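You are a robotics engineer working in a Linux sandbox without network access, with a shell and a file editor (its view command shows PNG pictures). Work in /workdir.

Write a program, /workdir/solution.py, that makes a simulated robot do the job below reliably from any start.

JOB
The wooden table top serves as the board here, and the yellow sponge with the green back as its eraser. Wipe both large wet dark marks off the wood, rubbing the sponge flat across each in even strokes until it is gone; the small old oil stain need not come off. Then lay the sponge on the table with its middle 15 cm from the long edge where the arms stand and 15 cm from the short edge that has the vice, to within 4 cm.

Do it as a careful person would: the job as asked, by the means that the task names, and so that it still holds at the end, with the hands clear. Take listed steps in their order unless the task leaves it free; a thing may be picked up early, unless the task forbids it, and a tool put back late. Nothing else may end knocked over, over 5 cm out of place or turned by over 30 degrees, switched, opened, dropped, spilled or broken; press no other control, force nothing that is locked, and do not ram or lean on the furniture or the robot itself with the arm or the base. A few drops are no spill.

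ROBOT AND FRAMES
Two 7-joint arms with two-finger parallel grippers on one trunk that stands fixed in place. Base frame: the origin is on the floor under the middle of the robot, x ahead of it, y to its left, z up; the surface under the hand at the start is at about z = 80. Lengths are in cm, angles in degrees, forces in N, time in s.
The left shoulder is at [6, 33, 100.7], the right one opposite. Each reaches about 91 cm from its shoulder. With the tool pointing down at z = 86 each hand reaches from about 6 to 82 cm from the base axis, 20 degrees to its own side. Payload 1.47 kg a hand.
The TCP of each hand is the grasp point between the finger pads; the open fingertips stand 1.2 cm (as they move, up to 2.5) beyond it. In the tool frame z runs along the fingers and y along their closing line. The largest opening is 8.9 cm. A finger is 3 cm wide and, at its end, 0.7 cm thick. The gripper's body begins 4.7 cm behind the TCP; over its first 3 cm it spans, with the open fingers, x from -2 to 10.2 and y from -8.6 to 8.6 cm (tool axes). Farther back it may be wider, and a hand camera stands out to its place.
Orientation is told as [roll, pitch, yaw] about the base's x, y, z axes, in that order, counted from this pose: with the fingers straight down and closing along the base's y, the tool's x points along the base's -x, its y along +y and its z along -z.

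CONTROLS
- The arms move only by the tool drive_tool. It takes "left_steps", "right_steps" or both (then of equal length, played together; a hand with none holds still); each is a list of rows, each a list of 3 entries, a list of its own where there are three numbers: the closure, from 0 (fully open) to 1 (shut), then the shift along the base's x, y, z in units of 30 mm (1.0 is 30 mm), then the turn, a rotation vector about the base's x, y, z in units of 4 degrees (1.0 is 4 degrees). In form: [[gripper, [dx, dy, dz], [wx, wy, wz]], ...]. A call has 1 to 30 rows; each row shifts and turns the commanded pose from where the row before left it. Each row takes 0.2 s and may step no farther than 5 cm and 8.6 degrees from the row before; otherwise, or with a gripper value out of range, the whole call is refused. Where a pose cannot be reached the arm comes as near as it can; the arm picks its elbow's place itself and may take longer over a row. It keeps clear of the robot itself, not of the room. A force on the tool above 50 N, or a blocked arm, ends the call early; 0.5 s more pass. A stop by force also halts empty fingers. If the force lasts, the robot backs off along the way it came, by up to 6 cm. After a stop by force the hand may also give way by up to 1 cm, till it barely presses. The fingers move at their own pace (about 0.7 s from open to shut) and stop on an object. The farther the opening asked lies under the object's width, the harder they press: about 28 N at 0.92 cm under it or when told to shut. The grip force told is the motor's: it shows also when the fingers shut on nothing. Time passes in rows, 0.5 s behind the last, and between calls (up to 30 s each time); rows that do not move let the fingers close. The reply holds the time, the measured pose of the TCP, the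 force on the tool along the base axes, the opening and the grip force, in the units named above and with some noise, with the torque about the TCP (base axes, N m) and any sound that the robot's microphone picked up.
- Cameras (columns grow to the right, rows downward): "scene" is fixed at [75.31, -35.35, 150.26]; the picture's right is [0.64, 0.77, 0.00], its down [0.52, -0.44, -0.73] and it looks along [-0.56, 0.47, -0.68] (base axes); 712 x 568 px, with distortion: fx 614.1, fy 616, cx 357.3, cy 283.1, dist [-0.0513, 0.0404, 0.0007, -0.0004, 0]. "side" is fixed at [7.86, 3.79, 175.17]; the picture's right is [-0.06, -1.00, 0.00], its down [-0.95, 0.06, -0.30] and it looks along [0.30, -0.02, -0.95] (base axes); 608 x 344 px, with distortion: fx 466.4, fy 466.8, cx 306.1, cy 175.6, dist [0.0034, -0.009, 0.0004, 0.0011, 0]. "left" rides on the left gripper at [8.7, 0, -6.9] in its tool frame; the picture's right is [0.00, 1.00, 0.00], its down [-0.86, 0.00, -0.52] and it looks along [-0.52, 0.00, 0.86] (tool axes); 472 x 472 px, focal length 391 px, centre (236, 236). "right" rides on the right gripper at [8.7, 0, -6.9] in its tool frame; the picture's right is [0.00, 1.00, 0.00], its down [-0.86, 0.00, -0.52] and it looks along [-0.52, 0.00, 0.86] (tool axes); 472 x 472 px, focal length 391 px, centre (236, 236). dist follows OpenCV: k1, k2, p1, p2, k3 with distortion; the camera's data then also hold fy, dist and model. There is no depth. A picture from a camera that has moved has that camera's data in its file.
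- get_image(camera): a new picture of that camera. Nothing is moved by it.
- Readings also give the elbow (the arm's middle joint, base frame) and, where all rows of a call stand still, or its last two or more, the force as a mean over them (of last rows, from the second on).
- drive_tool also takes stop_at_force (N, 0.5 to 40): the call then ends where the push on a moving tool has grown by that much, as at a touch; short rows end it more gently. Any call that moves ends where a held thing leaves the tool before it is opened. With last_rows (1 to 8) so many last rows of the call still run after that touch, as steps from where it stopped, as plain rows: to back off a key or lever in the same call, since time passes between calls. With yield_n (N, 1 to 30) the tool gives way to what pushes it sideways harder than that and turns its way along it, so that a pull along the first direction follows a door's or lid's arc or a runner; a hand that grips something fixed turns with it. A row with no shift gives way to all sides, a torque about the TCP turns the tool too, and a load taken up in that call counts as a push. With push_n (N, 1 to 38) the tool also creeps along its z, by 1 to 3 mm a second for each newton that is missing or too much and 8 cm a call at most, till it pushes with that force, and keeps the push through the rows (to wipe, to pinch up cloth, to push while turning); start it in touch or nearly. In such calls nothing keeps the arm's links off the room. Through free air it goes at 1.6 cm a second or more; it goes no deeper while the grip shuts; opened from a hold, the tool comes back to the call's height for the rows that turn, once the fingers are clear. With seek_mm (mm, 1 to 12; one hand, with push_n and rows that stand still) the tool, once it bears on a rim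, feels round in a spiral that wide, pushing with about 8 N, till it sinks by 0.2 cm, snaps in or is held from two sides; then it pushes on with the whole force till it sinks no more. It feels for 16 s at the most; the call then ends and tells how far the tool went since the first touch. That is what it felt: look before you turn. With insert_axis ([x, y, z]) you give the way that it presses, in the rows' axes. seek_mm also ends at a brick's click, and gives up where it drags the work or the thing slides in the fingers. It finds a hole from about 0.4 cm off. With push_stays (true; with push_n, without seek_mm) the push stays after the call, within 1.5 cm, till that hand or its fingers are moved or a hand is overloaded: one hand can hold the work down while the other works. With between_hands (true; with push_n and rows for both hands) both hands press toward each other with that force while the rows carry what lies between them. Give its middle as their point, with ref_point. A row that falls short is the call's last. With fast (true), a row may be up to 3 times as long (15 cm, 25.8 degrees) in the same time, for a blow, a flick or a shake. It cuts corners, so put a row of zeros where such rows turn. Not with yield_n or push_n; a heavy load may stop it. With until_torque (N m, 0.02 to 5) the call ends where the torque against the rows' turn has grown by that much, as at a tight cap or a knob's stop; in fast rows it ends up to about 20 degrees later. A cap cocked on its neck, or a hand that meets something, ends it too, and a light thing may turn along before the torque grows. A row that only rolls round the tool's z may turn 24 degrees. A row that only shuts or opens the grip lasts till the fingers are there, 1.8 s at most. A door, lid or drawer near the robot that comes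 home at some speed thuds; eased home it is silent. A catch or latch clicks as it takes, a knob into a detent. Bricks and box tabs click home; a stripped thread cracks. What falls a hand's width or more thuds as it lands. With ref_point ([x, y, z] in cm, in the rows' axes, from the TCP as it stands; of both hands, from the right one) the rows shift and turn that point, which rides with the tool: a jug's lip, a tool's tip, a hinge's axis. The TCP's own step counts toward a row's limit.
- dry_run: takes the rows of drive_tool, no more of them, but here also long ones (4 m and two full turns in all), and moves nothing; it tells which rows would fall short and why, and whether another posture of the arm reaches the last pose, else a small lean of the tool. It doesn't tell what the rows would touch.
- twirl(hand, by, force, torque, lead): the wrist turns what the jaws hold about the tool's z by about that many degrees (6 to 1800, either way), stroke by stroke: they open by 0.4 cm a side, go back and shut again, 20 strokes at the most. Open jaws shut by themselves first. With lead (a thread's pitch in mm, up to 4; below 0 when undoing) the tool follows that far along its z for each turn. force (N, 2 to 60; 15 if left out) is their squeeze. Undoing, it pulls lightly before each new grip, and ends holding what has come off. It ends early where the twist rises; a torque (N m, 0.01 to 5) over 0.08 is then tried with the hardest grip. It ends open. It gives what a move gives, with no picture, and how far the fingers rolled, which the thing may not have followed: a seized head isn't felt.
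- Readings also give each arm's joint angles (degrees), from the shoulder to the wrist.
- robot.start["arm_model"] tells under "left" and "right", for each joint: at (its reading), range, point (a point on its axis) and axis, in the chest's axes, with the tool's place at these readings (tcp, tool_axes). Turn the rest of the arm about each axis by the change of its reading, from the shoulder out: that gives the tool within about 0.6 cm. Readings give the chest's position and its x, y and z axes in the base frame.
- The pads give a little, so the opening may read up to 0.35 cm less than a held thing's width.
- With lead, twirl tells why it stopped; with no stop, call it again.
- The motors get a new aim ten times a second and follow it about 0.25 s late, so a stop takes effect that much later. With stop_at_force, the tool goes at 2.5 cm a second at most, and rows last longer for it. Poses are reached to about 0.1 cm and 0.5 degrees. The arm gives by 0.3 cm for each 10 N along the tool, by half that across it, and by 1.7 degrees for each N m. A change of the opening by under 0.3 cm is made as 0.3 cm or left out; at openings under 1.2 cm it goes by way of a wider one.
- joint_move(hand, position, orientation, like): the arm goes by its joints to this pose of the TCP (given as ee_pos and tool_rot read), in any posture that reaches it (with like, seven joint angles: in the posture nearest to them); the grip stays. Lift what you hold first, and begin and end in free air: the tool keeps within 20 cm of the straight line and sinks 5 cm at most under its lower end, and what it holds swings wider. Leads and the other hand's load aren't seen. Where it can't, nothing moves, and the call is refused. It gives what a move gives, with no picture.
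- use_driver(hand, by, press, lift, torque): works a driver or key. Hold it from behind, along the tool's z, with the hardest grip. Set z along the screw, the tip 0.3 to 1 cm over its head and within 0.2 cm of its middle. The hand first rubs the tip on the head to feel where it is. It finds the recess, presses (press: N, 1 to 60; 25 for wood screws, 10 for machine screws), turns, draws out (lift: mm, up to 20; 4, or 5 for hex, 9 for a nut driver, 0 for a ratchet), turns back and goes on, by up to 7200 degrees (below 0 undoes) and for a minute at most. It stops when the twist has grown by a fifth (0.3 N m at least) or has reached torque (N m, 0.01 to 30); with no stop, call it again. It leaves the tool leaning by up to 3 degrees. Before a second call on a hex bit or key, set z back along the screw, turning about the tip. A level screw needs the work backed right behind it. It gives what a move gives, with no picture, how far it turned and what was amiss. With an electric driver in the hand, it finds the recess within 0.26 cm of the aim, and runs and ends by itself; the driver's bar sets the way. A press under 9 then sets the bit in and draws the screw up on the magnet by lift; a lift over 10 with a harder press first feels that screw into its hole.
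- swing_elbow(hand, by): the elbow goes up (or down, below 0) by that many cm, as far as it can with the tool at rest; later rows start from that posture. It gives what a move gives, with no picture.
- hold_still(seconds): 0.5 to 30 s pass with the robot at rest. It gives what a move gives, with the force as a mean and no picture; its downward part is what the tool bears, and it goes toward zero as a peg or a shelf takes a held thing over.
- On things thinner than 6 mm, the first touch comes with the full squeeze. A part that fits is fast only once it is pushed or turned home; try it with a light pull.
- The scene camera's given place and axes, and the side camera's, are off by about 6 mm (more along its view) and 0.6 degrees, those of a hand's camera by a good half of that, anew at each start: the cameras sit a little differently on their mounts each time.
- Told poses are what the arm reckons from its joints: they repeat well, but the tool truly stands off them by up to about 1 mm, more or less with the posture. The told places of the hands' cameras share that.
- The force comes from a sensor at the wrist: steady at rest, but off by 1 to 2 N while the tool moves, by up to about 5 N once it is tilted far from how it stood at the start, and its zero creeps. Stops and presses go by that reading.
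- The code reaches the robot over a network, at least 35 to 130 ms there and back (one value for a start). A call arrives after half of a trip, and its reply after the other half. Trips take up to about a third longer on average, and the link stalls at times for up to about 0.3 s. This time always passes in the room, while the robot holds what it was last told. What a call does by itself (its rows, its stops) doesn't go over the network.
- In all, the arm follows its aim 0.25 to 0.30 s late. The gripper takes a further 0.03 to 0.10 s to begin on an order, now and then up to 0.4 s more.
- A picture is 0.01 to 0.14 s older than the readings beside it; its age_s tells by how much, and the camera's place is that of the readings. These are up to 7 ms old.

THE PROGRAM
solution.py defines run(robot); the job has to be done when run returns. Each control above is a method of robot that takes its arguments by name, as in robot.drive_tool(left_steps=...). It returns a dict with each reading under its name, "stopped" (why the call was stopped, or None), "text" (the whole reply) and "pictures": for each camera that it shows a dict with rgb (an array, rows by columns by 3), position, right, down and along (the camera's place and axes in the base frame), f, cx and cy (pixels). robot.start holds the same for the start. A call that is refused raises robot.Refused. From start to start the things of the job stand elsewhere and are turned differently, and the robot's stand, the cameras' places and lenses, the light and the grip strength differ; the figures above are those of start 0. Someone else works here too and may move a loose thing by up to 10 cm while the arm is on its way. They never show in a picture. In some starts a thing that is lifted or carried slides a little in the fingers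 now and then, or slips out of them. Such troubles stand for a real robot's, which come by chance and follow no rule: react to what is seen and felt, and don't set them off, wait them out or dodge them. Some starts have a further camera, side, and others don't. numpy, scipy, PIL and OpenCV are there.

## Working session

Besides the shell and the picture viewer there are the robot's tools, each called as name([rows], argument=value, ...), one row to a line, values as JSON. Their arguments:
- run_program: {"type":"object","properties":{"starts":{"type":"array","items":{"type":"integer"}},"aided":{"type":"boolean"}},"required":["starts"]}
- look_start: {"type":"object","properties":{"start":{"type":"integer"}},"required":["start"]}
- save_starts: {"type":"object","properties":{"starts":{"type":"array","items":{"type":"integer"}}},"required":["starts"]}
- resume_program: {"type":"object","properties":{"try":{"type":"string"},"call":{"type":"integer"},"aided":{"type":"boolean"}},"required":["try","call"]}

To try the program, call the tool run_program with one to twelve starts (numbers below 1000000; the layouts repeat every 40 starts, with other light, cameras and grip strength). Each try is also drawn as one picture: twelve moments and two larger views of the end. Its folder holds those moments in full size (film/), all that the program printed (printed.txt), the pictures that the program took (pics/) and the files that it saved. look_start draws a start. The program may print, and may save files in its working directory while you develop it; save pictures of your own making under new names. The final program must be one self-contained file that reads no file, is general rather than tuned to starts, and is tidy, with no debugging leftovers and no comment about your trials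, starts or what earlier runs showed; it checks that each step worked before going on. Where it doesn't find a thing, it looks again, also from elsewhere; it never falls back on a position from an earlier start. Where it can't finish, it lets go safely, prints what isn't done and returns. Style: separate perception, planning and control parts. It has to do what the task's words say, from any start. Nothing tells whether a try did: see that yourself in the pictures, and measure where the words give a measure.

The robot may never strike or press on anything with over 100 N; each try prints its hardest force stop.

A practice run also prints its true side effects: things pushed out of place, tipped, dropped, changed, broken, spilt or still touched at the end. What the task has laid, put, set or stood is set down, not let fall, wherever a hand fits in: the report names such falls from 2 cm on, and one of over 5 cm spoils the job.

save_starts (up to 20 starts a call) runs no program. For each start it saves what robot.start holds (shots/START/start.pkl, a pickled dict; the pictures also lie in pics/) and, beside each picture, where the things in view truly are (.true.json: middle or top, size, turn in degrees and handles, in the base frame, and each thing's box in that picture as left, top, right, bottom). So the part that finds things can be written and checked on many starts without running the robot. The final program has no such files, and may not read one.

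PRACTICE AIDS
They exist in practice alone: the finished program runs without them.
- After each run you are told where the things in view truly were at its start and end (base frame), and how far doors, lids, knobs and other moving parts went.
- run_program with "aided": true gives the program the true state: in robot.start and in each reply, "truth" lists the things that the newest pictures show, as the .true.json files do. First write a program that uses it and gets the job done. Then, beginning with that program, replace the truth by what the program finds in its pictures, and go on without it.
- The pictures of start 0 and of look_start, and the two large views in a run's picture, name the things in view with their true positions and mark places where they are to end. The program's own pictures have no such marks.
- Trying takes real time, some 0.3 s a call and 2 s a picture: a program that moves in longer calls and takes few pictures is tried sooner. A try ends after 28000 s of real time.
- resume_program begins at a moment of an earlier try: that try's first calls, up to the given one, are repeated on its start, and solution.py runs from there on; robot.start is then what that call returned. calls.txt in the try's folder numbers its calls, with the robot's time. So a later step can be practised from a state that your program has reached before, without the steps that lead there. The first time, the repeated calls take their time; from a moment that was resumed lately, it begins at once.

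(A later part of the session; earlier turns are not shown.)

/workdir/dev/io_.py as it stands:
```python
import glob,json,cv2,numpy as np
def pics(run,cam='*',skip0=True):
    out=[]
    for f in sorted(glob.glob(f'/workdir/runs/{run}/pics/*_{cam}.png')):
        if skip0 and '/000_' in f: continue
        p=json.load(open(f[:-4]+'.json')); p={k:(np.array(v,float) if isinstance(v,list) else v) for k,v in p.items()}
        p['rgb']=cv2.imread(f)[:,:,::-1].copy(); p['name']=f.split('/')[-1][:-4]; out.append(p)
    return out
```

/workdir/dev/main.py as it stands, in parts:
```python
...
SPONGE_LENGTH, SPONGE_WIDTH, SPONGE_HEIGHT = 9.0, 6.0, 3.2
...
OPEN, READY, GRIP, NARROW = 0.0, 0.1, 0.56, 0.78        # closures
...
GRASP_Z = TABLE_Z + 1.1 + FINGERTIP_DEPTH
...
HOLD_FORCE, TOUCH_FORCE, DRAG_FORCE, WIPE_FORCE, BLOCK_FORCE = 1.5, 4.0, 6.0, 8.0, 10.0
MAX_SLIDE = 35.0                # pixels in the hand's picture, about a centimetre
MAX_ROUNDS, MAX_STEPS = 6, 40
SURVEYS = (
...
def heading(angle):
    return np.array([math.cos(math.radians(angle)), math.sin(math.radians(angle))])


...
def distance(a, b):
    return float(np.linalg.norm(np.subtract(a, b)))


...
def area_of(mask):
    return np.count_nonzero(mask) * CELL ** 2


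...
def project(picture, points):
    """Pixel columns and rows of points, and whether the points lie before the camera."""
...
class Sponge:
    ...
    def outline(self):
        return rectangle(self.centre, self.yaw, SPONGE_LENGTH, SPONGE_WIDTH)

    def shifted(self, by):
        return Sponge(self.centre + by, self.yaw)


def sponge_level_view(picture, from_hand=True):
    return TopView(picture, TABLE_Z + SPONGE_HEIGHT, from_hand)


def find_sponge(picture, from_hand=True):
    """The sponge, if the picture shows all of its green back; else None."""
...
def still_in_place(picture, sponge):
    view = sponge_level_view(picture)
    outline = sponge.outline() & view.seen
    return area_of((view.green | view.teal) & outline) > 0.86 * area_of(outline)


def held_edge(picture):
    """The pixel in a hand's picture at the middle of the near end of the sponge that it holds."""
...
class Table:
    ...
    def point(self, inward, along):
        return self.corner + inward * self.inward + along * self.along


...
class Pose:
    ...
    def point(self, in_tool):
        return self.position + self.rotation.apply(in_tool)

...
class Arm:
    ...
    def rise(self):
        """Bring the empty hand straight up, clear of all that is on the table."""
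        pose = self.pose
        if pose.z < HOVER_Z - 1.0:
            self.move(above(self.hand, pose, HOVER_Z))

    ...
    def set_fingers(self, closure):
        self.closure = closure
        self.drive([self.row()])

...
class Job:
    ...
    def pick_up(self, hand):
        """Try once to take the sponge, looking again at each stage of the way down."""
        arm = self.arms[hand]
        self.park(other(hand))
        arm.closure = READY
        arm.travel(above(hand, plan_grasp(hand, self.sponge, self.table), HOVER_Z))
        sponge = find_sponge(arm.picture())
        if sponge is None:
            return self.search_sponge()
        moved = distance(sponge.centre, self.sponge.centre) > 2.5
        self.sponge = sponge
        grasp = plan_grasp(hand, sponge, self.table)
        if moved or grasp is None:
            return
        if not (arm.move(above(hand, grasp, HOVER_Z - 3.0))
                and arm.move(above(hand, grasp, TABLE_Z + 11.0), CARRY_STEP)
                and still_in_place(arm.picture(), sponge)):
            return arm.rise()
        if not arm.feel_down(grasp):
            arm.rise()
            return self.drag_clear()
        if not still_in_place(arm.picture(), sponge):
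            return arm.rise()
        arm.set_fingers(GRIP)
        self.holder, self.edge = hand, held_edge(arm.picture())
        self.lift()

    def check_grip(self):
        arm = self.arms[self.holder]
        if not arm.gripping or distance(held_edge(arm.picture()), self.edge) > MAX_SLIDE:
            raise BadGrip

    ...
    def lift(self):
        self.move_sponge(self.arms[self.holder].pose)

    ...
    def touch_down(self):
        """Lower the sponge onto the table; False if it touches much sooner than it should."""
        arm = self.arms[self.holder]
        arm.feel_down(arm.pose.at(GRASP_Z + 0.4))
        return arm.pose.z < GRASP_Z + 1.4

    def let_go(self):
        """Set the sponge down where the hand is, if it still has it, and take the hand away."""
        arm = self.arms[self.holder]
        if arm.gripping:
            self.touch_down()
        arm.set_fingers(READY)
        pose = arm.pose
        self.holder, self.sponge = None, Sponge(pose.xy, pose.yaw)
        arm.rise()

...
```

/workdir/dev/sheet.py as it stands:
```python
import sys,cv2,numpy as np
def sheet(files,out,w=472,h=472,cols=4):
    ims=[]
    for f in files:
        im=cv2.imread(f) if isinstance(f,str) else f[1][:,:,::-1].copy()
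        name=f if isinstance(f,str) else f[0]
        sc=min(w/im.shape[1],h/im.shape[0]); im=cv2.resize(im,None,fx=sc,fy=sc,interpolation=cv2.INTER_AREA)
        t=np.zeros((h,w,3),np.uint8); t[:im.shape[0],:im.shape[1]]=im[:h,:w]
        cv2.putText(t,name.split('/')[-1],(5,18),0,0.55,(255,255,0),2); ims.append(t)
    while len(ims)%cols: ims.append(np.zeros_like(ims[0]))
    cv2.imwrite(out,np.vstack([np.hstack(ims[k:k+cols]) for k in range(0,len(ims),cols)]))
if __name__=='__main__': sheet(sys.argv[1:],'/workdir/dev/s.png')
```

run_program(starts=[9,8,5,6,10,2,19,16], aided=true)

```text
start 9: the program ran to its end; ended at 198 s after 122 calls; force stops 0; side effects: none; picture: runs/008_start9/film.png
truly, at the start (base frame, cm): sponge middle [74.4, 20.0, 81.6]; wooden table top top [72.5, -35.0, 80.0], turned -90.0 degrees; vice jaw middle [67.0, 42.0, 87.0], slid to -0.0 (shut 0.0, open 8.0); twenty-two millimetre spanner middle [58.8, -23.9, 80.4], turned -88.0 degrees; blue padlock shackle middle [68.2, 2.9, 80.9], slid to 0.01 (shut 0.0, open 0.9); blue padlock middle [71.2, 4.2, 80.9], turned -65.0 degrees; vice screw bar middle [67.0, 49.5, 84.6], turned to -0.0 degrees (shut 0.0, open 200.0); blue padlock key middle [73.1, 5.0, 80.9], turned -65.0 degrees; small padlock shackle middle [74.6, -33.2, 84.4], slid to 0.01 (shut 0.0, open 0.8); small padlock middle [74.6, -33.2, 81.6], turned 145.0 degrees
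truly, at the end (base frame, cm): sponge middle [43.8, 28.5, 81.6]; wooden table top top [72.5, -35.0, 80.0], turned -90.0 degrees; twenty-four millimetre spanner middle [59.6, -51.5, 80.5], turned 91.0 degrees
truly, parts that move: vice jaw slides from 0 (shut) to 80 (open) mm: -0 at the start, -0 to -0 on the way, -0 at the end; blue padlock shackle slides from 0 (shut) to 9 (open) mm: 0.1 at the start, 0.1 to 0.1 on the way, 0.1 at the end; vice screw bar turns from 0 (shut) to 200 (open) degrees: -0 at the start, -0 to -0 on the way, -0 at the end; small padlock shackle slides from 0 (shut) to 8 (open) mm: 0.1 at the start, 0.1 to 0.1 on the way, 0.1 at the end; hasp turns from 0 (shut) to 175 (open) degrees: 0 at the start, 0 to 0 on the way, 0 at the end; green padlock shackle slides from 0 (shut) to 8 (open) mm: 0.1 at the start, 0.1 to 0.1 on the way, 0.1 at the end; wooden box lid turns from 0 (shut) to 105 (open) degrees: -0 at the start, -0 to -0 on the way, -0 at the end; blue padlock cylinder turns from 0 (shut) to 75 (open) degrees: -0 at the start, -0 to -0 on the way, -0 at the end
Done: both marks are wiped off and the sponge lies on its place.

start 8: the program ran to its end; ended at 136 s after 80 calls; force stops 0; side effects: sponge was dropped, not set down; sponge was laid on the spill, not wiped over it; sponge was let fall 16 cm into its place; picture: runs/008_start8/film.png
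truly, at the start (base frame, cm): sponge middle [71.4, 9.9, 81.6]; wooden table top top [72.5, -45.0, 80.0], turned -90.0 degrees; vice jaw middle [67.0, 32.0, 87.0], slid to -0.0 (shut 0.0, open 8.0); vice screw bar middle [67.0, 39.5, 84.6], turned to -0.0 degrees (shut 0.0, open 200.0); twenty-two millimetre spanner middle [58.8, -33.9, 80.4], turned -88.0 degrees
truly, at the end (base frame, cm): sponge middle [60.3, 17.9, 83.3]; wooden table top top [72.5, -45.0, 80.0], turned -90.0 degrees; twenty-four millimetre spanner middle [59.6, -61.5, 80.5], turned 91.0 degrees
truly, parts that move: vice jaw slides from 0 (shut) to 80 (open) mm: -0 at the start, -0 to -0 on the way, -0 at the end; vice screw bar turns from 0 (shut) to 200 (open) degrees: -0 at the start, -0 to -0 on the way, -0 at the end; blue padlock shackle slides from 0 (shut) to 9 (open) mm: 0.1 at the start, 0.1 to 0.1 on the way, 0.1 at the end; small padlock shackle slides from 0 (shut) to 8 (open) mm: 0.1 at the start, 0.1 to 0.1 on the way, 0.1 at the end; wooden box lid turns from 0 (shut) to 105 (open) degrees: -0 at the start, -0 to -0 on the way, -0 at the end; big padlock shackle slides from 0 (shut) to 11 (open) mm: 0.1 at the start, 0.1 to 0.1 on the way, 0.1 at the end
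Stopped: the sponge was not found lying with its green back up
Not done: 2 of the wet marks not seen to be gone; the sponge is not laid on its place

start 5: the program ran to its end; ended at 125 s after 86 calls; force stops 0; side effects: sponge is still touched; sponge was laid on the spill, not wiped over it; picture: runs/008_start5/film.png
truly, at the start (base frame, cm): sponge middle [70.5, 17.6, 81.6]; wooden table top top [72.5, -40.0, 80.0], turned -90.0 degrees; vice jaw middle [67.0, 37.0, 87.0], slid to -0.0 (shut 0.0, open 8.0); twenty-two millimetre spanner middle [58.8, -28.9, 80.4], turned -88.0 degrees; vice screw bar middle [67.0, 44.5, 84.6], turned to -0.0 degrees (shut 0.0, open 200.0); blue padlock shackle middle [68.2, -2.1, 80.9], slid to 0.01 (shut 0.0, open 0.9); blue padlock middle [71.2, -0.8, 80.9], turned -65.0 degrees
truly, at the end (base frame, cm): sponge middle [25.1, 58.2, 104.9]; wooden table top top [72.5, -40.0, 80.0], turned -90.0 degrees; twenty-four millimetre spanner middle [59.6, -56.5, 80.5], turned 91.0 degrees
truly, parts that move: vice jaw slides from 0 (shut) to 80 (open) mm: -0 at the start, -0 to -0 on the way, 0 at the end; vice screw bar turns from 0 (shut) to 200 (open) degrees: -0 at the start, -0 to -0 on the way, 0 at the end; blue padlock shackle slides from 0 (shut) to 9 (open) mm: 0.1 at the start, 0.1 to 0.1 on the way, 0.1 at the end; small padlock shackle slides from 0 (shut) to 8 (open) mm: 0.1 at the start, 0.1 to 0.1 on the way, 0.1 at the end; hasp turns from 0 (shut) to 175 (open) degrees: 0 at the start, 0 to 0 on the way, 0 at the end; green padlock shackle slides from 0 (shut) to 8 (open) mm: 0.1 at the start, 0.1 to 0.1 on the way, 0.1 at the end; wooden box lid turns from 0 (shut)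 to 105 (open) degrees: -0 at the start, -0 to -0 on the way, -0 at the end; big padlock shackle slides from 0 (shut) to 11 (open) mm: 0.1 at the start, 0.1 to 0.1 on the way, 0.1 at the end
Stopped: the sponge was not found lying with its green back up
Not done: 2 of the wet marks not seen to be gone; the sponge is not laid on its place

start 6: the program ran to its end; ended at 125 s after 73 calls; force stops 0; side effects: sponge on the floor; sponge was dropped, not set down; sponge was laid on the spill, not wiped over it; picture: runs/008_start6/film.png
truly, at the start (base frame, cm): sponge middle [60.9, 8.6, 81.6]; wooden table top top [62.5, -45.0, 80.0], turned -90.0 degrees; vice jaw middle [57.0, 32.0, 87.0], slid to -0.0 (shut 0.0, open 8.0); vice screw bar middle [57.0, 39.5, 84.6], turned to -0.0 degrees (shut 0.0, open 200.0); twenty-two millimetre spanner middle [48.8, -33.9, 80.4], turned -88.0 degrees; blue padlock shackle middle [58.2, -7.1, 80.9], slid to 0.01 (shut 0.0, open 0.9); blue padlock middle [61.2, -5.8, 80.9], turned -65.0 degrees; blue padlock key middle [63.1, -5.0, 80.9], turned -65.0 degrees; small padlock shackle middle [64.6, -43.2, 84.4], slid to 0.01 (shut 0.0, open 0.8); small padlock middle [64.6, -43.2, 81.6], turned 145.0 degrees; seventeen millimetre spanner middle [72.1, -34.3, 80.3], turned -109.0 degrees; big padlock key middle [76.0, -13.1, 80.1], turned 20.0 degrees
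truly, at the end (base frame, cm): sponge middle [41.6, 46.6, 1.6]; wooden table top top [62.5, -45.0, 80.0], turned -90.0 degrees; twenty-four millimetre spanner middle [49.6, -61.5, 80.5], turned 91.0 degrees; twenty-two millimetre spanner middle [48.8, -33.9, 80.4], turned -88.0 degrees; vice screw bar middle [57.0, 39.5, 84.6], turned to -0.0 degrees (shut 0.0, open 200.0); large lock nut middle [52.0, -80.5, 81.3], turned -90.0 degrees
truly, parts that move: vice jaw slides from 0 (shut) to 80 (open) mm: -0 at the start, -0 to -0 on the way, -0 at the end; vice screw bar turns from 0 (shut) to 200 (open) degrees: -0 at the start, -0 to -0 on the way, -0 at the end; blue padlock shackle slides from 0 (shut) to 9 (open) mm: 0.1 at the start, 0.1 to 0.1 on the way, 0.1 at the end; small padlock shackle slides from 0 (shut) to 8 (open) mm: 0.1 at the start, 0.1 to 0.1 on the way, 0.1 at the end; hasp turns from 0 (shut) to 175 (open) degrees: 0 at the start, 0 to 0 on the way, 0 at the end; green padlock shackle slides from 0 (shut) to 8 (open) mm: 0.1 at the start, 0.1 to 0.1 on the way, 0.1 at the end; wooden box lid turns from 0 (shut) to 105 (open) degrees: -0 at the start, -0 to -0 on the way, -0 at the end; blue padlock cylinder turns from 0 (shut) to 75 (open) degrees: -0 at the start, -0 to -0 on the way, -0 at the end
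Stopped: the sponge was not found lying with its green back up
Not done: 2 of the wet marks not seen to be gone; the sponge is not laid on its place

start 10: the program ran to its end; ended at 843 s after 658 calls; force stops 0; side effects: sponge was laid on the spill, not wiped over it; picture: runs/008_start10/film.png
truly, at the start (base frame, cm): sponge middle [65.8, 8.5, 81.6]; twenty-two millimetre spanner middle [53.8, -28.9, 80.4], turned -88.0 degrees; blue padlock shackle middle [63.2, -2.1, 80.9], slid to 0.01 (shut 0.0, open 0.9); blue padlock middle [66.2, -0.8, 80.9], turned -65.0 degrees; vice jaw middle [62.0, 37.0, 87.0], slid to -0.0 (shut 0.0, open 8.0); blue padlock key middle [68.1, 0.0, 80.9], turned -65.0 degrees; vice screw bar middle [62.0, 44.5, 84.6], turned to -0.0 degrees (shut 0.0, open 200.0); small padlock shackle middle [69.6, -38.2, 84.4], slid to 0.01 (shut 0.0, open 0.8); small padlock middle [69.6, -38.2, 81.6], turned 145.0 degrees; seventeen millimetre spanner middle [77.1, -29.3, 80.3], turned -109.0 degrees; big padlock key middle [81.0, -8.1, 80.1], turned 20.0 degrees
truly, at the end (base frame, cm): sponge middle [65.9, 8.0, 81.6]; twenty-four millimetre spanner middle [54.6, -56.5, 80.5], turned 91.0 degrees; large lock nut middle [57.0, -75.5, 81.3], turned -90.0 degrees; vice screw bar middle [62.0, 44.5, 84.6], turned to -0.0 degrees (shut 0.0, open 200.0)
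truly, parts that move: blue padlock shackle slides from 0 (shut) to 9 (open) mm: 0.1 at the start, 0.1 to 0.1 on the way, 0.1 at the end; vice jaw slides from 0 (shut) to 80 (open) mm: -0 at the start, -0 to -0 on the way, -0 at the end; vice screw bar turns from 0 (shut) to 200 (open) degrees: -0 at the start, -0 to -0 on the way, -0 at the end; small padlock shackle slides from 0 (shut) to 8 (open) mm: 0.1 at the start, 0.1 to 0.1 on the way, 0.1 at the end; hasp turns from 0 (shut) to 175 (open) degrees: 0 at the start, 0 to 0 on the way, 0 at the end; green padlock shackle slides from 0 (shut) to 8 (open) mm: 0.1 at the start, 0.1 to 0.1 on the way, 0.1 at the end; wooden box lid turns from 0 (shut) to 105 (open) degrees: -0 at the start, -0 to -0 on the way, -0 at the end; blue padlock cylinder turns from 0 (shut) to 75 (open) degrees: -0 at the start, -0 to -0 on the way, -0 at the end
Stopped: the sponge could not be taken and kept in hand
Not done: 2 of the wet marks not seen to be gone; the sponge is not laid on its place

start 2: the program ran to its end; ended at 96 s after 60 calls; force stops 0; side effects: sponge was laid on the spill, not wiped over it; picture: runs/008_start2/film.png
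truly, at the start (base frame, cm): sponge middle [54.1, 16.6, 81.6]; wooden table top top [62.5, -35.0, 80.0], turned -90.0 degrees; twenty-two millimetre spanner middle [48.8, -23.9, 80.4], turned -88.0 degrees; blue padlock shackle middle [58.2, 2.9, 80.9], slid to 0.01 (shut 0.0, open 0.9); blue padlock middle [61.2, 4.2, 80.9], turned -65.0 degrees; blue padlock key middle [63.1, 5.0, 80.9], turned -65.0 degrees; vice jaw middle [57.0, 42.0, 87.0], slid to -0.0 (shut 0.0, open 8.0); small padlock shackle middle [64.6, -33.2, 84.4], slid to 0.01 (shut 0.0, open 0.8); small padlock middle [64.6, -33.2, 81.6], turned 145.0 degrees; seventeen millimetre spanner middle [72.1, -24.3, 80.3], turned -109.0 degrees; big padlock key middle [76.0, -3.1, 80.1], turned 20.0 degrees; vice screw bar middle [57.0, 49.5, 84.6], turned to -0.0 degrees (shut 0.0, open 200.0); small padlock key middle [78.9, -8.2, 80.1], turned -20.0 degrees
truly, at the end (base frame, cm): sponge middle [33.3, 27.4, 81.6]; wooden table top top [62.5, -35.0, 80.0], turned -90.0 degrees; twenty-four millimetre spanner middle [49.6, -51.5, 80.5], turned 91.0 degrees; large lock nut middle [52.0, -70.5, 81.3], turned -90.0 degrees; vice screw bar middle [57.0, 49.5, 84.6], turned to -0.0 degrees (shut 0.0, open 200.0); vice jaw middle [57.0, 42.0, 87.0], slid to -0.0 (shut 0.0, open 8.0); small lock nut middle [52.0, -79.0, 81.2], turned -90.0 degrees
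truly, parts that move: blue padlock shackle slides from 0 (shut) to 9 (open) mm: 0.1 at the start, 0.1 to 0.1 on the way, 0.1 at the end; vice jaw slides from 0 (shut) to 80 (open) mm: -0 at the start, -0 to -0 on the way, -0 at the end; small padlock shackle slides from 0 (shut) to 8 (open) mm: 0.1 at the start, 0.1 to 0.1 on the way, 0.1 at the end; vice screw bar turns from 0 (shut) to 200 (open) degrees: -0 at the start, -0 to -0 on the way, -0 at the end; hasp turns from 0 (shut) to 175 (open) degrees: 0 at the start, 0 to 0 on the way, 0 at the end; green padlock shackle slides from 0 (shut) to 8 (open) mm: 0.1 at the start, 0.1 to 0.1 on the way, 0.1 at the end; wooden box lid turns from 0 (shut) to 105 (open) degrees: -0 at the start, -0 to -0 on the way, -0 at the end
Done: both marks are wiped off and the sponge lies on its place.

start 19: the program ran to its end; ended at 128 s after 69 calls; force stops 0; side effects: none; picture: runs/008_start19/film.png
truly, at the start (base frame, cm): sponge middle [58.5, 10.6, 81.6]; wooden table top top [62.5, -40.0, 80.0], turned -90.0 degrees; twenty-two millimetre spanner middle [48.8, -28.9, 80.4], turned -88.0 degrees; vice jaw middle [57.0, 37.0, 87.0], slid to -0.0 (shut 0.0, open 8.0); blue padlock shackle middle [58.2, -2.1, 80.9], slid to 0.01 (shut 0.0, open 0.9); blue padlock middle [61.2, -0.8, 80.9], turned -65.0 degrees; vice screw bar middle [57.0, 44.5, 84.6], turned to -0.0 degrees (shut 0.0, open 200.0); blue padlock key middle [63.1, 0.0, 80.9], turned -65.0 degrees; small padlock shackle middle [64.6, -38.2, 84.4], slid to 0.01 (shut 0.0, open 0.8); small padlock middle [64.6, -38.2, 81.6], turned 145.0 degrees; seventeen millimetre spanner middle [72.1, -29.3, 80.3], turned -109.0 degrees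; big padlock key middle [76.0, -8.1, 80.1], turned 20.0 degrees; small padlock key middle [78.9, -13.2, 80.1], turned -20.0 degrees
truly, at the end (base frame, cm): sponge middle [34.9, 23.1, 81.6]; wooden table top top [62.5, -40.0, 80.0], turned -90.0 degrees; twenty-four millimetre spanner middle [49.6, -56.5, 80.5], turned 91.0 degrees; large lock nut middle [52.0, -75.5, 81.3], turned -90.0 degrees; vice jaw middle [57.0, 37.0, 87.0], slid to -0.0 (shut 0.0, open 8.0)
truly, parts that move: vice jaw slides from 0 (shut) to 80 (open) mm: -0 at the start, -0 to -0 on the way, -0 at the end; blue padlock shackle slides from 0 (shut) to 9 (open) mm: 0.1 at the start, 0.1 to 0.1 on the way, 0.1 at the end; vice screw bar turns from 0 (shut) to 200 (open) degrees: -0 at the start, -0 to -0 on the way, -0 at the end; small padlock shackle slides from 0 (shut) to 8 (open) mm: 0.1 at the start, 0.1 to 0.1 on the way, 0.1 at the end; hasp turns from 0 (shut) to 175 (open) degrees: 0 at the start, 0 to 0 on the way, 0 at the end; green padlock shackle slides from 0 (shut) to 8 (open) mm: 0.1 at the start, 0.1 to 0.1 on the way, 0.1 at the end; wooden box lid turns from 0 (shut) to 105 (open) degrees: -0 at the start, -0 to -0 on the way, -0 at the end; blue padlock cylinder turns from 0 (shut) to 75 (open) degrees: -0 at the start, -0 to -0 on the way, -0 at the end
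Done: both marks are wiped off and the sponge lies on its place.

start 16: the program ran to its end; ended at 158 s after 84 calls; force stops 0; side effects: sponge was laid on the spill, not wiped over it; picture: runs/008_start16/film.png
truly, at the start (base frame, cm): sponge middle [70.1, 4.7, 81.6]; wooden table top top [67.5, -45.0, 80.0], turned -90.0 degrees; vice jaw middle [62.0, 32.0, 87.0], slid to -0.0 (shut 0.0, open 8.0); blue padlock shackle middle [63.2, -7.1, 80.9], slid to 0.01 (shut 0.0, open 0.9); twenty-two millimetre spanner middle [53.8, -33.9, 80.4], turned -88.0 degrees; blue padlock middle [66.2, -5.8, 80.9], turned -65.0 degrees; vice screw bar middle [62.0, 39.5, 84.6], turned to -0.0 degrees (shut 0.0, open 200.0); blue padlock key middle [68.1, -5.0, 80.9], turned -65.0 degrees; small padlock shackle middle [69.6, -43.2, 84.4], slid to 0.01 (shut 0.0, open 0.8); small padlock middle [69.6, -43.2, 81.6], turned 145.0 degrees; big padlock key middle [81.0, -13.1, 80.1], turned 20.0 degrees; seventeen millimetre spanner middle [77.1, -34.3, 80.3], turned -109.0 degrees
truly, at the end (base frame, cm): sponge middle [39.4, 18.4, 81.6]; wooden table top top [67.5, -45.0, 80.0], turned -90.0 degrees; twenty-four millimetre spanner middle [54.6, -61.5, 80.5], turned 91.0 degrees
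truly, parts that move: vice jaw slides from 0 (shut) to 80 (open) mm: -0 at the start, -0 to -0 on the way, -0 at the end; blue padlock shackle slides from 0 (shut) to 9 (open) mm: 0.1 at the start, 0.1 to 0.1 on the way, 0.1 at the end; vice screw bar turns from 0 (shut) to 200 (open) degrees: -0 at the start, -0 to -0 on the way, -0 at the end; small padlock shackle slides from 0 (shut) to 8 (open) mm: 0.1 at the start, 0.1 to 0.1 on the way, 0.1 at the end; hasp turns from 0 (shut) to 175 (open) degrees: 0 at the start, 0 to 0 on the way, 0 at the end; green padlock shackle slides from 0 (shut) to 8 (open) mm: 0.1 at the start, 0.1 to 0.1 on the way, 0.1 at the end; wooden box lid turns from 0 (shut) to 105 (open) degrees: -0 at the start, -0 to -0 on the way, -0 at the end; blue padlock cylinder turns from 0 (shut) to 75 (open) degrees: -0 at the start, -0 to -0 on the way, -0 at the end
Done: both marks are wiped off and the sponge lies on its place.
```

```bash
cd /workdir; for n in 8 5 6; do echo "== $n"; grep -B5 "SCENARIO placed" runs/008_start$n/log.txt | cut -c1-90; done; echo == 10; sed -n '/SCENARIO placed/,$p' runs/008_start10/log.txt | grep -v "plan_next\|j7.*NOTHING" | cut -c1-105 | sed -n '1,62p' | grep -v "P(2[56]\.\|11[0-9]\.[0-9] y" | awk '{$1=$1};1'
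```

```text
== 8
  51.8     l 5  P(78.5,3.1,87.5 y70 l16) F [0.1, -0.7, -0.1] w 4.12 7.2 j7 -82.5  left han
  54.7     l 7 s P(78.6,3.0,84.3 y70 l16) F [0.5, -0.4, 1.4] w 4.12 7.2 j7 -80.5 
  55.7     l 1  P(78.5,3.0,84.2 y70 l16) F [0.3, -0.4, -0.3] w 6.72 0.0 j7 -80.4 
  57.1     l 4  P(75.0,4.5,97.8 y70 l16) F [0.0, -0.2, -0.4] w 6.72 0.1 j7 -79.3 
  62.0     l 21  P(26.1,58.0,108.1 y-129 l0) F [-0.3, -0.2, -0.3] w 6.72 0.0 j7 1.0 
  62.0 SCENARIO placed [79.  3.] 70
== 5
  42.9     l 7  P(66.8,20.7,87.5 y180 l0) F [0.4, -0.2, 0.1] w 4.08 7.2 j7 16.0 
  44.9     l 7 s P(66.8,20.7,84.5 y180 l0) F [0.4, 0.3, 0.2] w 4.08 7.5 j7 16.3 
  45.9     l 1  P(66.7,20.3,84.4 y180 l0) F [0.9, -4.0, -1.7] w 6.6 0.0 j7 16.2 
  47.5     l 4  P(66.7,20.7,98.0 y180 l0) F [0.2, 0.3, -0.1] w 6.68 0.0 j7 15.0 
  51.1     l 15  P(26.0,58.1,108.1 y-129 l0) F [0.2, 0.5, -0.4] w 6.68 0.1 j7 9.1 
  51.1 SCENARIO placed [66.78830816 20.73116204] 180
== 6
  45.1     l 7  P(57.1,14.7,87.5 y90 l0) F [-0.1, -0.1, 0.2] w 4.16 6.9 j7 -57.9 
  47.2     l 7 s P(57.1,14.7,84.3 y90 l0) F [-0.2, 0.0, 0.7] w 4.16 6.7 j7 -56.3 
  48.5     l 1  P(57.1,14.7,84.3 y90 l0) F [0.1, 0.0, 0.5] w 6.64 0.1 j7 -56.3 
  49.9     l 4  P(57.0,14.8,98.1 y90 l0) F [0.1, 0.1, -0.3] w 6.64 0.0 j7 -61.6 
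  54.2     l 18  P(26.1,58.0,108.0 y-128 l0) F [-0.2, 0.1, 0.1] w 6.64 0.1 j7 -4.8 
  54.2 SCENARIO placed [57.15536008 14.7165397 ] 90
== 10
489.7 SCENARIO placed [65.30866758 5.5457145 ] 180
489.7 > pick_up left
494.8 l 17 P(65.9,9.0,98.0 y-165 l0) F [-0.9, -0.5, 0.6] w 8.03 0.1 j7 32.1
494.8 = find_sponge S(65.0,6.0 y180)
494.8 > drag_clear
494.8 > search_sponge
497.1 l 7 P(54.9,10.5,109.7 y155 l30) F [0.0, -0.4, 0.2] w 8.03 0.1 j7 2.1
497.1 = find_sponge S(64.8,5.7 y178)
497.1 = plan_drag [1.5 2.6]
499.4 l 5 P(64.9,5.8,98.1 y155 l0) F [-0.7, -0.4, 0.7] w 1.92 0.0 j7 -3.5
501.7 l 4 P(64.8,5.6,92.0 y155 l0) F [-0.5, -0.4, 1.1] w 1.92 0.0 j7 -3.7
504.6 l 11 s P(64.8,5.7,86.4 y155 l0) F [-0.6, -0.1, 1.2] w 1.92 0.1 j7 -5.1
506.2 l 6 s P(65.0,5.6,85.5 y155 l0) F [-0.7, -0.2, 3.5] w 1.92 0.0 j7 -4.8 stopped in row 6 (left h
508.1 l 6 P(66.3,8.0,85.5 y155 l0) F [-1.8, -2.7, 4.4] w 1.92 0.1 j7 -7.6
509.7 l 4 P(66.4,8.2,97.9 y155 l0) F [-0.6, -0.3, 0.9] w 1.92 0.0 j7 -6.1
509.7 > pick_up left
511.0 l 3 P(66.3,8.3,98.0 y178 l0) F [-1.0, -0.4, 0.9] w 8.0 0.1 j7 15.7
511.0 = find_sponge S(66.2,8.2 y179)
512.3 l 1 P(66.2,8.2,95.0 y179 l0) F [-0.7, -0.4, 0.8] w 8.0 0.2 j7 16.8
513.4 l 2 P(66.2,8.2,91.1 y179 l0) F [-0.9, -0.1, 1.1] w 8.0 0.1 j7 16.4
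513.4 = still_in_place True
517.4 l 16 s P(66.2,8.2,83.3 y179 l0) F [-0.7, -0.1, 0.9] w 8.0 0.0 j7 15.0
517.4 = still_in_place False
519.2 l 4 P(66.2,8.2,98.0 y179 l0) F [-0.7, -0.7, 1.3] w 8.0 0.0 j7 17.0
519.2 > pick_up left
519.2 = find_sponge S(66.2,8.1 y-180)
520.6 l 1 P(66.1,8.0,94.9 y-180 l0) F [-0.3, -0.1, 0.9] w 8.0 0.1 j7 17.8
521.6 l 2 P(66.2,8.1,91.1 y180 l0) F [-0.6, -0.7, 1.3] w 8.0 0.0 j7 16.9
521.6 = still_in_place True
525.7 l 16 s P(66.3,8.1,83.4 y-180 l0) F [-0.5, -0.6, 1.4] w 8.0 0.1 j7 15.4
525.7 = still_in_place False
528.1 l 4 P(66.3,8.1,97.9 y-180 l0) F [-0.6, -0.2, 1.2] w 8.0 0.0 j7 17.6
528.1 > pick_up left
528.1 = find_sponge S(66.2,8.1 y179)
529.4 l 1 P(66.2,8.1,95.1 y179 l0) F [-0.4, -0.7, 1.0] w 8.0 0.0 j7 16.7
530.6 l 3 P(66.2,8.1,90.9 y180 l0) F [-0.4, -0.4, 1.3] w 8.0 0.0 j7 16.3
530.6 = still_in_place True
535.5 l 16 s P(66.3,8.1,83.4 y179 l0) F [-0.3, -0.4, 1.0] w 8.0 0.1 j7 15.6
535.5 = still_in_place False
537.1 l 4 P(66.2,8.2,97.9 y179 l0) F [-0.9, -0.4, 0.2] w 8.0 0.0 j7 17.5
537.1 > pick_up left
537.1 = find_sponge S(66.2,8.1 y180)
538.4 l 1 P(66.2,8.1,95.1 y180 l0) F [-0.6, -0.6, 0.5] w 8.0 0.0 j7 16.5
539.7 l 3 P(66.3,8.1,91.1 y180 l0) F [-0.6, -0.3, 1.3] w 8.0 0.0 j7 16.6
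539.7 = still_in_place True
543.8 l 16 s P(66.2,8.1,83.3 y179 l0) F [-0.6, -0.1, 1.2] w 8.0 0.1 j7 15.4
543.8 = still_in_place False
545.6 l 4 P(66.2,8.1,98.0 y180 l0) F [-0.6, -0.6, 0.8] w 8.0 0.1 j7 17.4
545.6 > pick_up left
545.6 = find_sponge S(66.2,8.1 y179)
546.9 l 1 P(66.3,8.1,95.0 y179 l0) F [-1.0, -0.4, 1.1] w 8.0 0.0 j7 16.6
548.0 l 2 P(66.2,8.2,91.0 y179 l0) F [-0.6, -0.7, 1.4] w 8.0 0.1 j7 15.5
548.0 = still_in_place True
552.0 l 16 s P(66.2,8.2,83.3 y179 l0) F [-0.4, -0.5, 1.0] w 8.0 0.0 j7 14.8
552.0 = still_in_place False
553.7 l 4 P(66.1,8.1,98.1 y179 l0) F [-0.8, -0.5, 1.8] w 8.0 0.1 j7 16.8
553.7 > pick_up left
553.7 = find_sponge S(66.2,8.2 y179)
555.8 l 1 P(66.2,8.2,95.1 y179 l0) F [-0.5, -0.5, 0.9] w 8.0 0.0 j7 16.0
557.9 l 3 P(66.2,8.2,90.8 y179 l0) F [-0.6, -0.6, 1.3] w 8.0 0.1 j7 15.7
557.9 = still_in_place True
561.7 l 15 s P(66.2,8.2,83.4 y179 l0) F [-0.7, -0.3, 1.2] w 8.0 0.2 j7 14.1
```

```bash
cd /workdir/dev && cat > sip.py <<'EOF'
import glob,numpy as np,cv2,main as M
from io_ import pics
from sheet import sheet
rows=[];out=[]
for d in sorted(glob.glob('/workdir/runs/00[5678]_*')):
    run=d.split('/')[-1]
    if run in('007_start5','007_start6','007_start13','007_start14'): continue
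    P=[p for p in pics(run) if 'dist' not in p][:45]; n=0
    for a,b,c in zip(P,P[1:],P[2:]):
        if not(103<a['position'][2]<107 and 96<b['position'][2]<100 and c['position'][2]<92): continue
        s=M.find_sponge(a); n+=1
        if not s or n>3: continue
        r=[]
        for p in (b,c):
            v=M.sponge_level_view(p)
            for sh in (0,1):
                cov=[]
                for w in ([np.zeros(2)] if not sh else [1.2*M.heading(s.yaw+90),-1.2*M.heading(s.yaw+90),2*M.heading(s.yaw),-2*M.heading(s.yaw)]):
                    o=s.shifted(w).outline()&v.seen; cov.append(((v.green|v.teal)[o].mean(),(~(v.wood|v.wet))[o].mean()))
                r+=list(np.max(cov,0))
        rows.append((run+' '+c['name'],r,c,s))
A=np.array([r[1] for r in rows]); np.set_printoptions(precision=2,suppress=True)
print(len(A),'cols: z91 [green notwood | shifted green notwood] z83 [same]');print('min',A.min(0));print('med',np.median(A,0));print('max',A.max(0))
for name,r,c,s in sorted(rows,key=lambda r:r[1][4])[:4]:
    print(name,np.array(r)); im=c['rgb'].copy()
    k=np.array([[*(s.centre+i*4.5*M.heading(s.yaw)+j*3*M.heading(s.yaw+90)),83.2] for i,j in((1,1),(1,-1),(-1,-1),(-1,1))]); u,v,_=M.project(c,k)
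    cv2.polylines(im,[np.c_[u,v].astype('i4')],True,(255,0,255),2); out.append((name,im))
sheet(out,'s.png',w=330,h=330,cols=4)
EOF
python sip.py
```

```text
55 cols: z91 [green notwood | shifted green notwood] z83 [same]
min [0.95 0.97 0.78 0.78 0.84 0.85 0.77 0.8 ]
med [1.   1.   0.83 0.84 1.   1.   0.99 1.  ]
max [1.   1.   0.86 0.93 1.   1.   1.   1.  ]
007_start10 024_left [0.96 0.97 0.79 0.79 0.84 0.85 0.8  0.81]
008_start10 041_left [0.96 0.97 0.78 0.79 0.84 0.85 0.79 0.8 ]
008_start10 032_left [0.96 0.97 0.78 0.79 0.84 0.86 0.81 0.83]
006_start10 024_left [0.96 0.97 0.78 0.79 0.85 0.86 0.8  0.8 ]
```

View /workdir/dev/s.png

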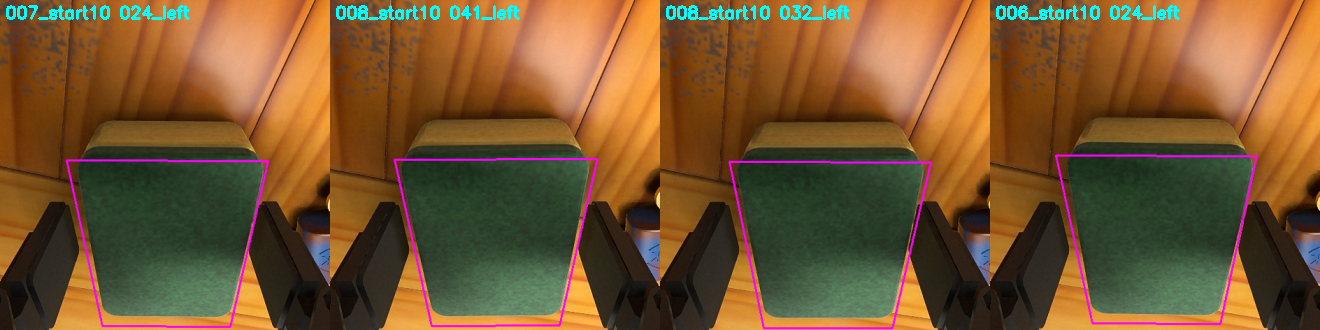

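```bash
cd /workdir && for n in 9 19 16 2; do echo "== $n"; sed -n '/SCENARIO placed/,$p' runs/008_start$n/log.txt | grep -E "> (pick|drag|lay|rest)|!|plan_drag|find_sp|False|stopped|short|reach" | cut -c1-72 | awk '{$1=""; $0=$0; $1=$1};1' | sed 's/= find_sponge //; s/> //' | head -32 | tr '\n' '|'; echo; done
cd dev && python - <<'EOF'
s=open('main.py').read()
def rep(a,b,n=1):
    global s
    assert s.count(a)==n,(s.count(a),a)
    s=s.replace(a,b)
rep("> 0.86 * area_of(outline)","> 0.75 * area_of(outline)")
rep('''        if not still_in_place(arm.picture(), sponge):
            return arm.rise()
        arm.set_fingers(GRIP)
        self.holder, self.edge = hand, held_edge(arm.picture())
        self.lift()
''','''        arm.set_fingers(GRIP)
        picture = arm.picture()
        self.holder, self.edge = hand, held_edge(picture)
        column, row, _ = project(picture, grasp.point([SPONGE_LENGTH / 2, 0.0, 0.4]))
        if distance(self.edge, (column, row)) > MAX_OFF_CENTRE:
            return self.let_go()
        self.lift()
''')
rep("MAX_SLIDE = 35.0                # pixels in the hand's picture, about a centimetre\n","MAX_SLIDE, MAX_OFF_CENTRE = 35.0, 70.0                  # pixels; about 40 make a centimetre\n")
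rep('''        arm.set_fingers(READY)
        pose = arm.pose
''','''        arm.set_fingers(OPEN)
        pose = arm.pose
''')
rep("        if arm.gripping:\n            self.touch_down()","        if arm.gripping and arm.pose.z > GRASP_Z + 1.0:\n            self.touch_down()")
open('main.py','w').write(s)
EOF
python - <<'EOF'
import glob,numpy as np,main as M
from io_ import pics
D=[]
for d in sorted(glob.glob('/workdir/runs/00[56]_*')):
    P=[p for p in pics(d.split('/')[-1]) if 'dist' not in p]
    for b,c,e in zip(P,P[1:],P[2:]):
        if 96<b['position'][2]<100 and c['position'][2]<92:
            R=np.column_stack([-.86*e['down']-.52*e['along'],e['right'],-.52*e['down']+.86*e['along']]); tcp=c['position']-R@M.CAMERA_IN_TOOL
            u,v,_=M.project(e,tcp+R@[4.5,0,.4]); D.append(M.held_edge(e)-(u,v))
D=np.array(D);print(len(D),D.min(0),D.mean(0),D.max(0))
EOF
```

```text
== 9
pick_up left|None|None|S(84.1,17.4 y168)|drag_clear|S(84.1,17.4 y168)|= plan_drag [-11.3 4.1]|l 6 s P(83.3,17.6,85.7 y169 l25) F [-1.3, 0.0, 3.5] w 2.0 0.0|pick_up left|None|None|S(85.4,18.6 y-178)|drag_clear|S(85.4,18.6 y-179)|= plan_drag [-13.5 0. ]|l 6 s P(84.6,18.8,85.6 y170 l26) F [-1.2, 0.2, 3.6] w 1.93 0.|pick_up left|None|S(78.1,13.9 y132)|drag_clear|S(78.1,13.9 y131)|= plan_drag [-5.6 2.1]|l 7 s P(77.9,14.0,85.5 y165 l10) F [-0.7, 0.1, 3.3] w 1.93 0.|pick_up left|S(73.0,15.6 y131)|rest_sponge|pick_up right|S(46.1,10.7 y-179)|rest_sponge|r 7 s P(43.6,-14.9,84.1 y-179 l0) F [-0.8, -0.1, 2.3] w 4.12|pick_up left|S(43.1,-14.6 y-178)|
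== 19
pick_up right|None|S(57.4,20.3 y180)|drag_clear|S(57.4,20.4 y-178)|= plan_drag [-0.8 -4.4]|l 6 s P(57.6,20.3,85.6 y166 l0) F [-0.2, 0.0, 2.6] w 1.91 0.1|pick_up right|S(55.8,16.3 y-179)|lay|S(35.5,23.1 y179)|
== 16
pick_up left|None|S(74.7,-8.3 y84)|drag_clear|S(74.5,-8.9 y83)|= plan_drag [-4.6 -3.9]|r 6 s P(74.2,-9.1,85.5 y-161 l11) F [0.2, -0.4, 3.4] w 1.98 0|pick_up right|S(70.2,-12.9 y82)|lay|r 7 s P(39.2,18.5,84.2 y179 l0) F [0.5, -0.6, 1.8] w 4.14 7.2|S(39.7,18.8 y0)|
== 2
pick_up left|None|None|S(69.7,26.5 y175)|pick_up left|S(69.8,26.6 y175)|lay|S(33.3,27.1 y-179)|
21 [-19.62009897 -25.82464452] [  2.29648348 -18.05977195] [ 14.80187301 -10.09323734]
```

```bash
cd /workdir && grep -A7 "plan_drag" runs/008_start9/log.txt | cut -c1-100 | grep -v "P(.*9[0-9]\.[0-9] y.*w 1\|plan_next"; grep -A5 plan_drag runs/008_start16/log.txt | cut -c1-90 | tail -2; ls runs/008_start9/film; cd dev; python - <<'EOF'
import cv2,glob
from sheet import sheet
out=[]
for f in sorted(glob.glob('/workdir/runs/008_start9/film/*'))[3:9]:
    im=cv2.imread(f)[:,:,::-1]; out.append((f.split('/')[-1],cv2.resize(im[190:430,440:680],(300,300),interpolation=cv2.INTER_CUBIC)))
sheet(out,'s.png',w=300,h=300,cols=6)
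EOF
```

```text
  62.2 = plan_drag [-11.3   4.1]
  66.8     l 6  P(82.9,17.7,98.1 y169 l25) F [-0.4, -0.2, -0.2] w 2.0 0.0 j7 8.4 
  69.0     l 4  P(83.1,17.6,91.9 y169 l25) F [-0.5, 0.0, 0.2] w 2.0 0.1 j7 10.3 
  71.9     l 12 s P(83.1,17.5,86.2 y168 l25) F [-0.4, 0.0, 0.2] w 2.0 0.0 j7 10.6 
  73.5     l 6 s P(83.3,17.6,85.7 y169 l25) F [-1.3, 0.0, 3.5] w 2.0 0.0 j7 10.8 stopped in row 5 (l
  79.0     l 25  P(71.9,21.5,85.3 y168 l25) F [-0.4, -0.2, 0.2] w 2.0 0.0 j7 14.9 
  80.6     l 4  P(71.9,21.6,98.0 y168 l25) F [-0.3, 0.0, 0.1] w 2.0 0.1 j7 8.2 
--
  86.2 = plan_drag [-13.5   0. ]
  94.6     l 12 s P(84.6,18.9,86.2 y170 l25) F [-0.3, 0.0, 0.4] w 1.93 0.1 j7 9.8 
  96.3     l 6 s P(84.6,18.8,85.6 y170 l26) F [-1.2, 0.2, 3.6] w 1.93 0.1 j7 10.2 stopped in row 5 (
 102.2     l 27  P(71.0,18.9,85.3 y170 l25) F [-0.5, -0.1, 1.6] w 1.93 0.2 j7 21.1 
--
 109.7 = plan_drag [-5.6  2.1]
 116.8     l 12 s P(77.8,14.0,86.5 y165 l10) F [0.1, -0.2, 0.4] w 1.93 0.1 j7 8.0 
 118.5     l 7 s P(77.9,14.0,85.5 y165 l10) F [-0.7, 0.1, 3.3] w 1.93 0.2 j7 8.3 stopped in row 6 (l
 121.5     l 12  P(72.3,16.0,85.6 y165 l11) F [1.8, -0.9, 3.6] w 1.93 0.0 j7 11.3 
 109.3     r 6 s P(74.2,-9.1,85.5 y-161 l11) F [0.2, -0.4, 3.4] w 1.98 0.0 j7 1.7 stopped 
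 112.5     r 13  P(69.7,-12.9,85.6 y-161 l10) F [1.9, 1.2, 3.0] w 1.98 0.0 j7 -0.3 
00_0s.png
01_20s.png
02_31s.png
03_48s.png
04_60s.png
05_79s.png
06_90s.png
07_108s.png
08_131s.png
09_157s.png
10_175s.png
11_198s.png
```

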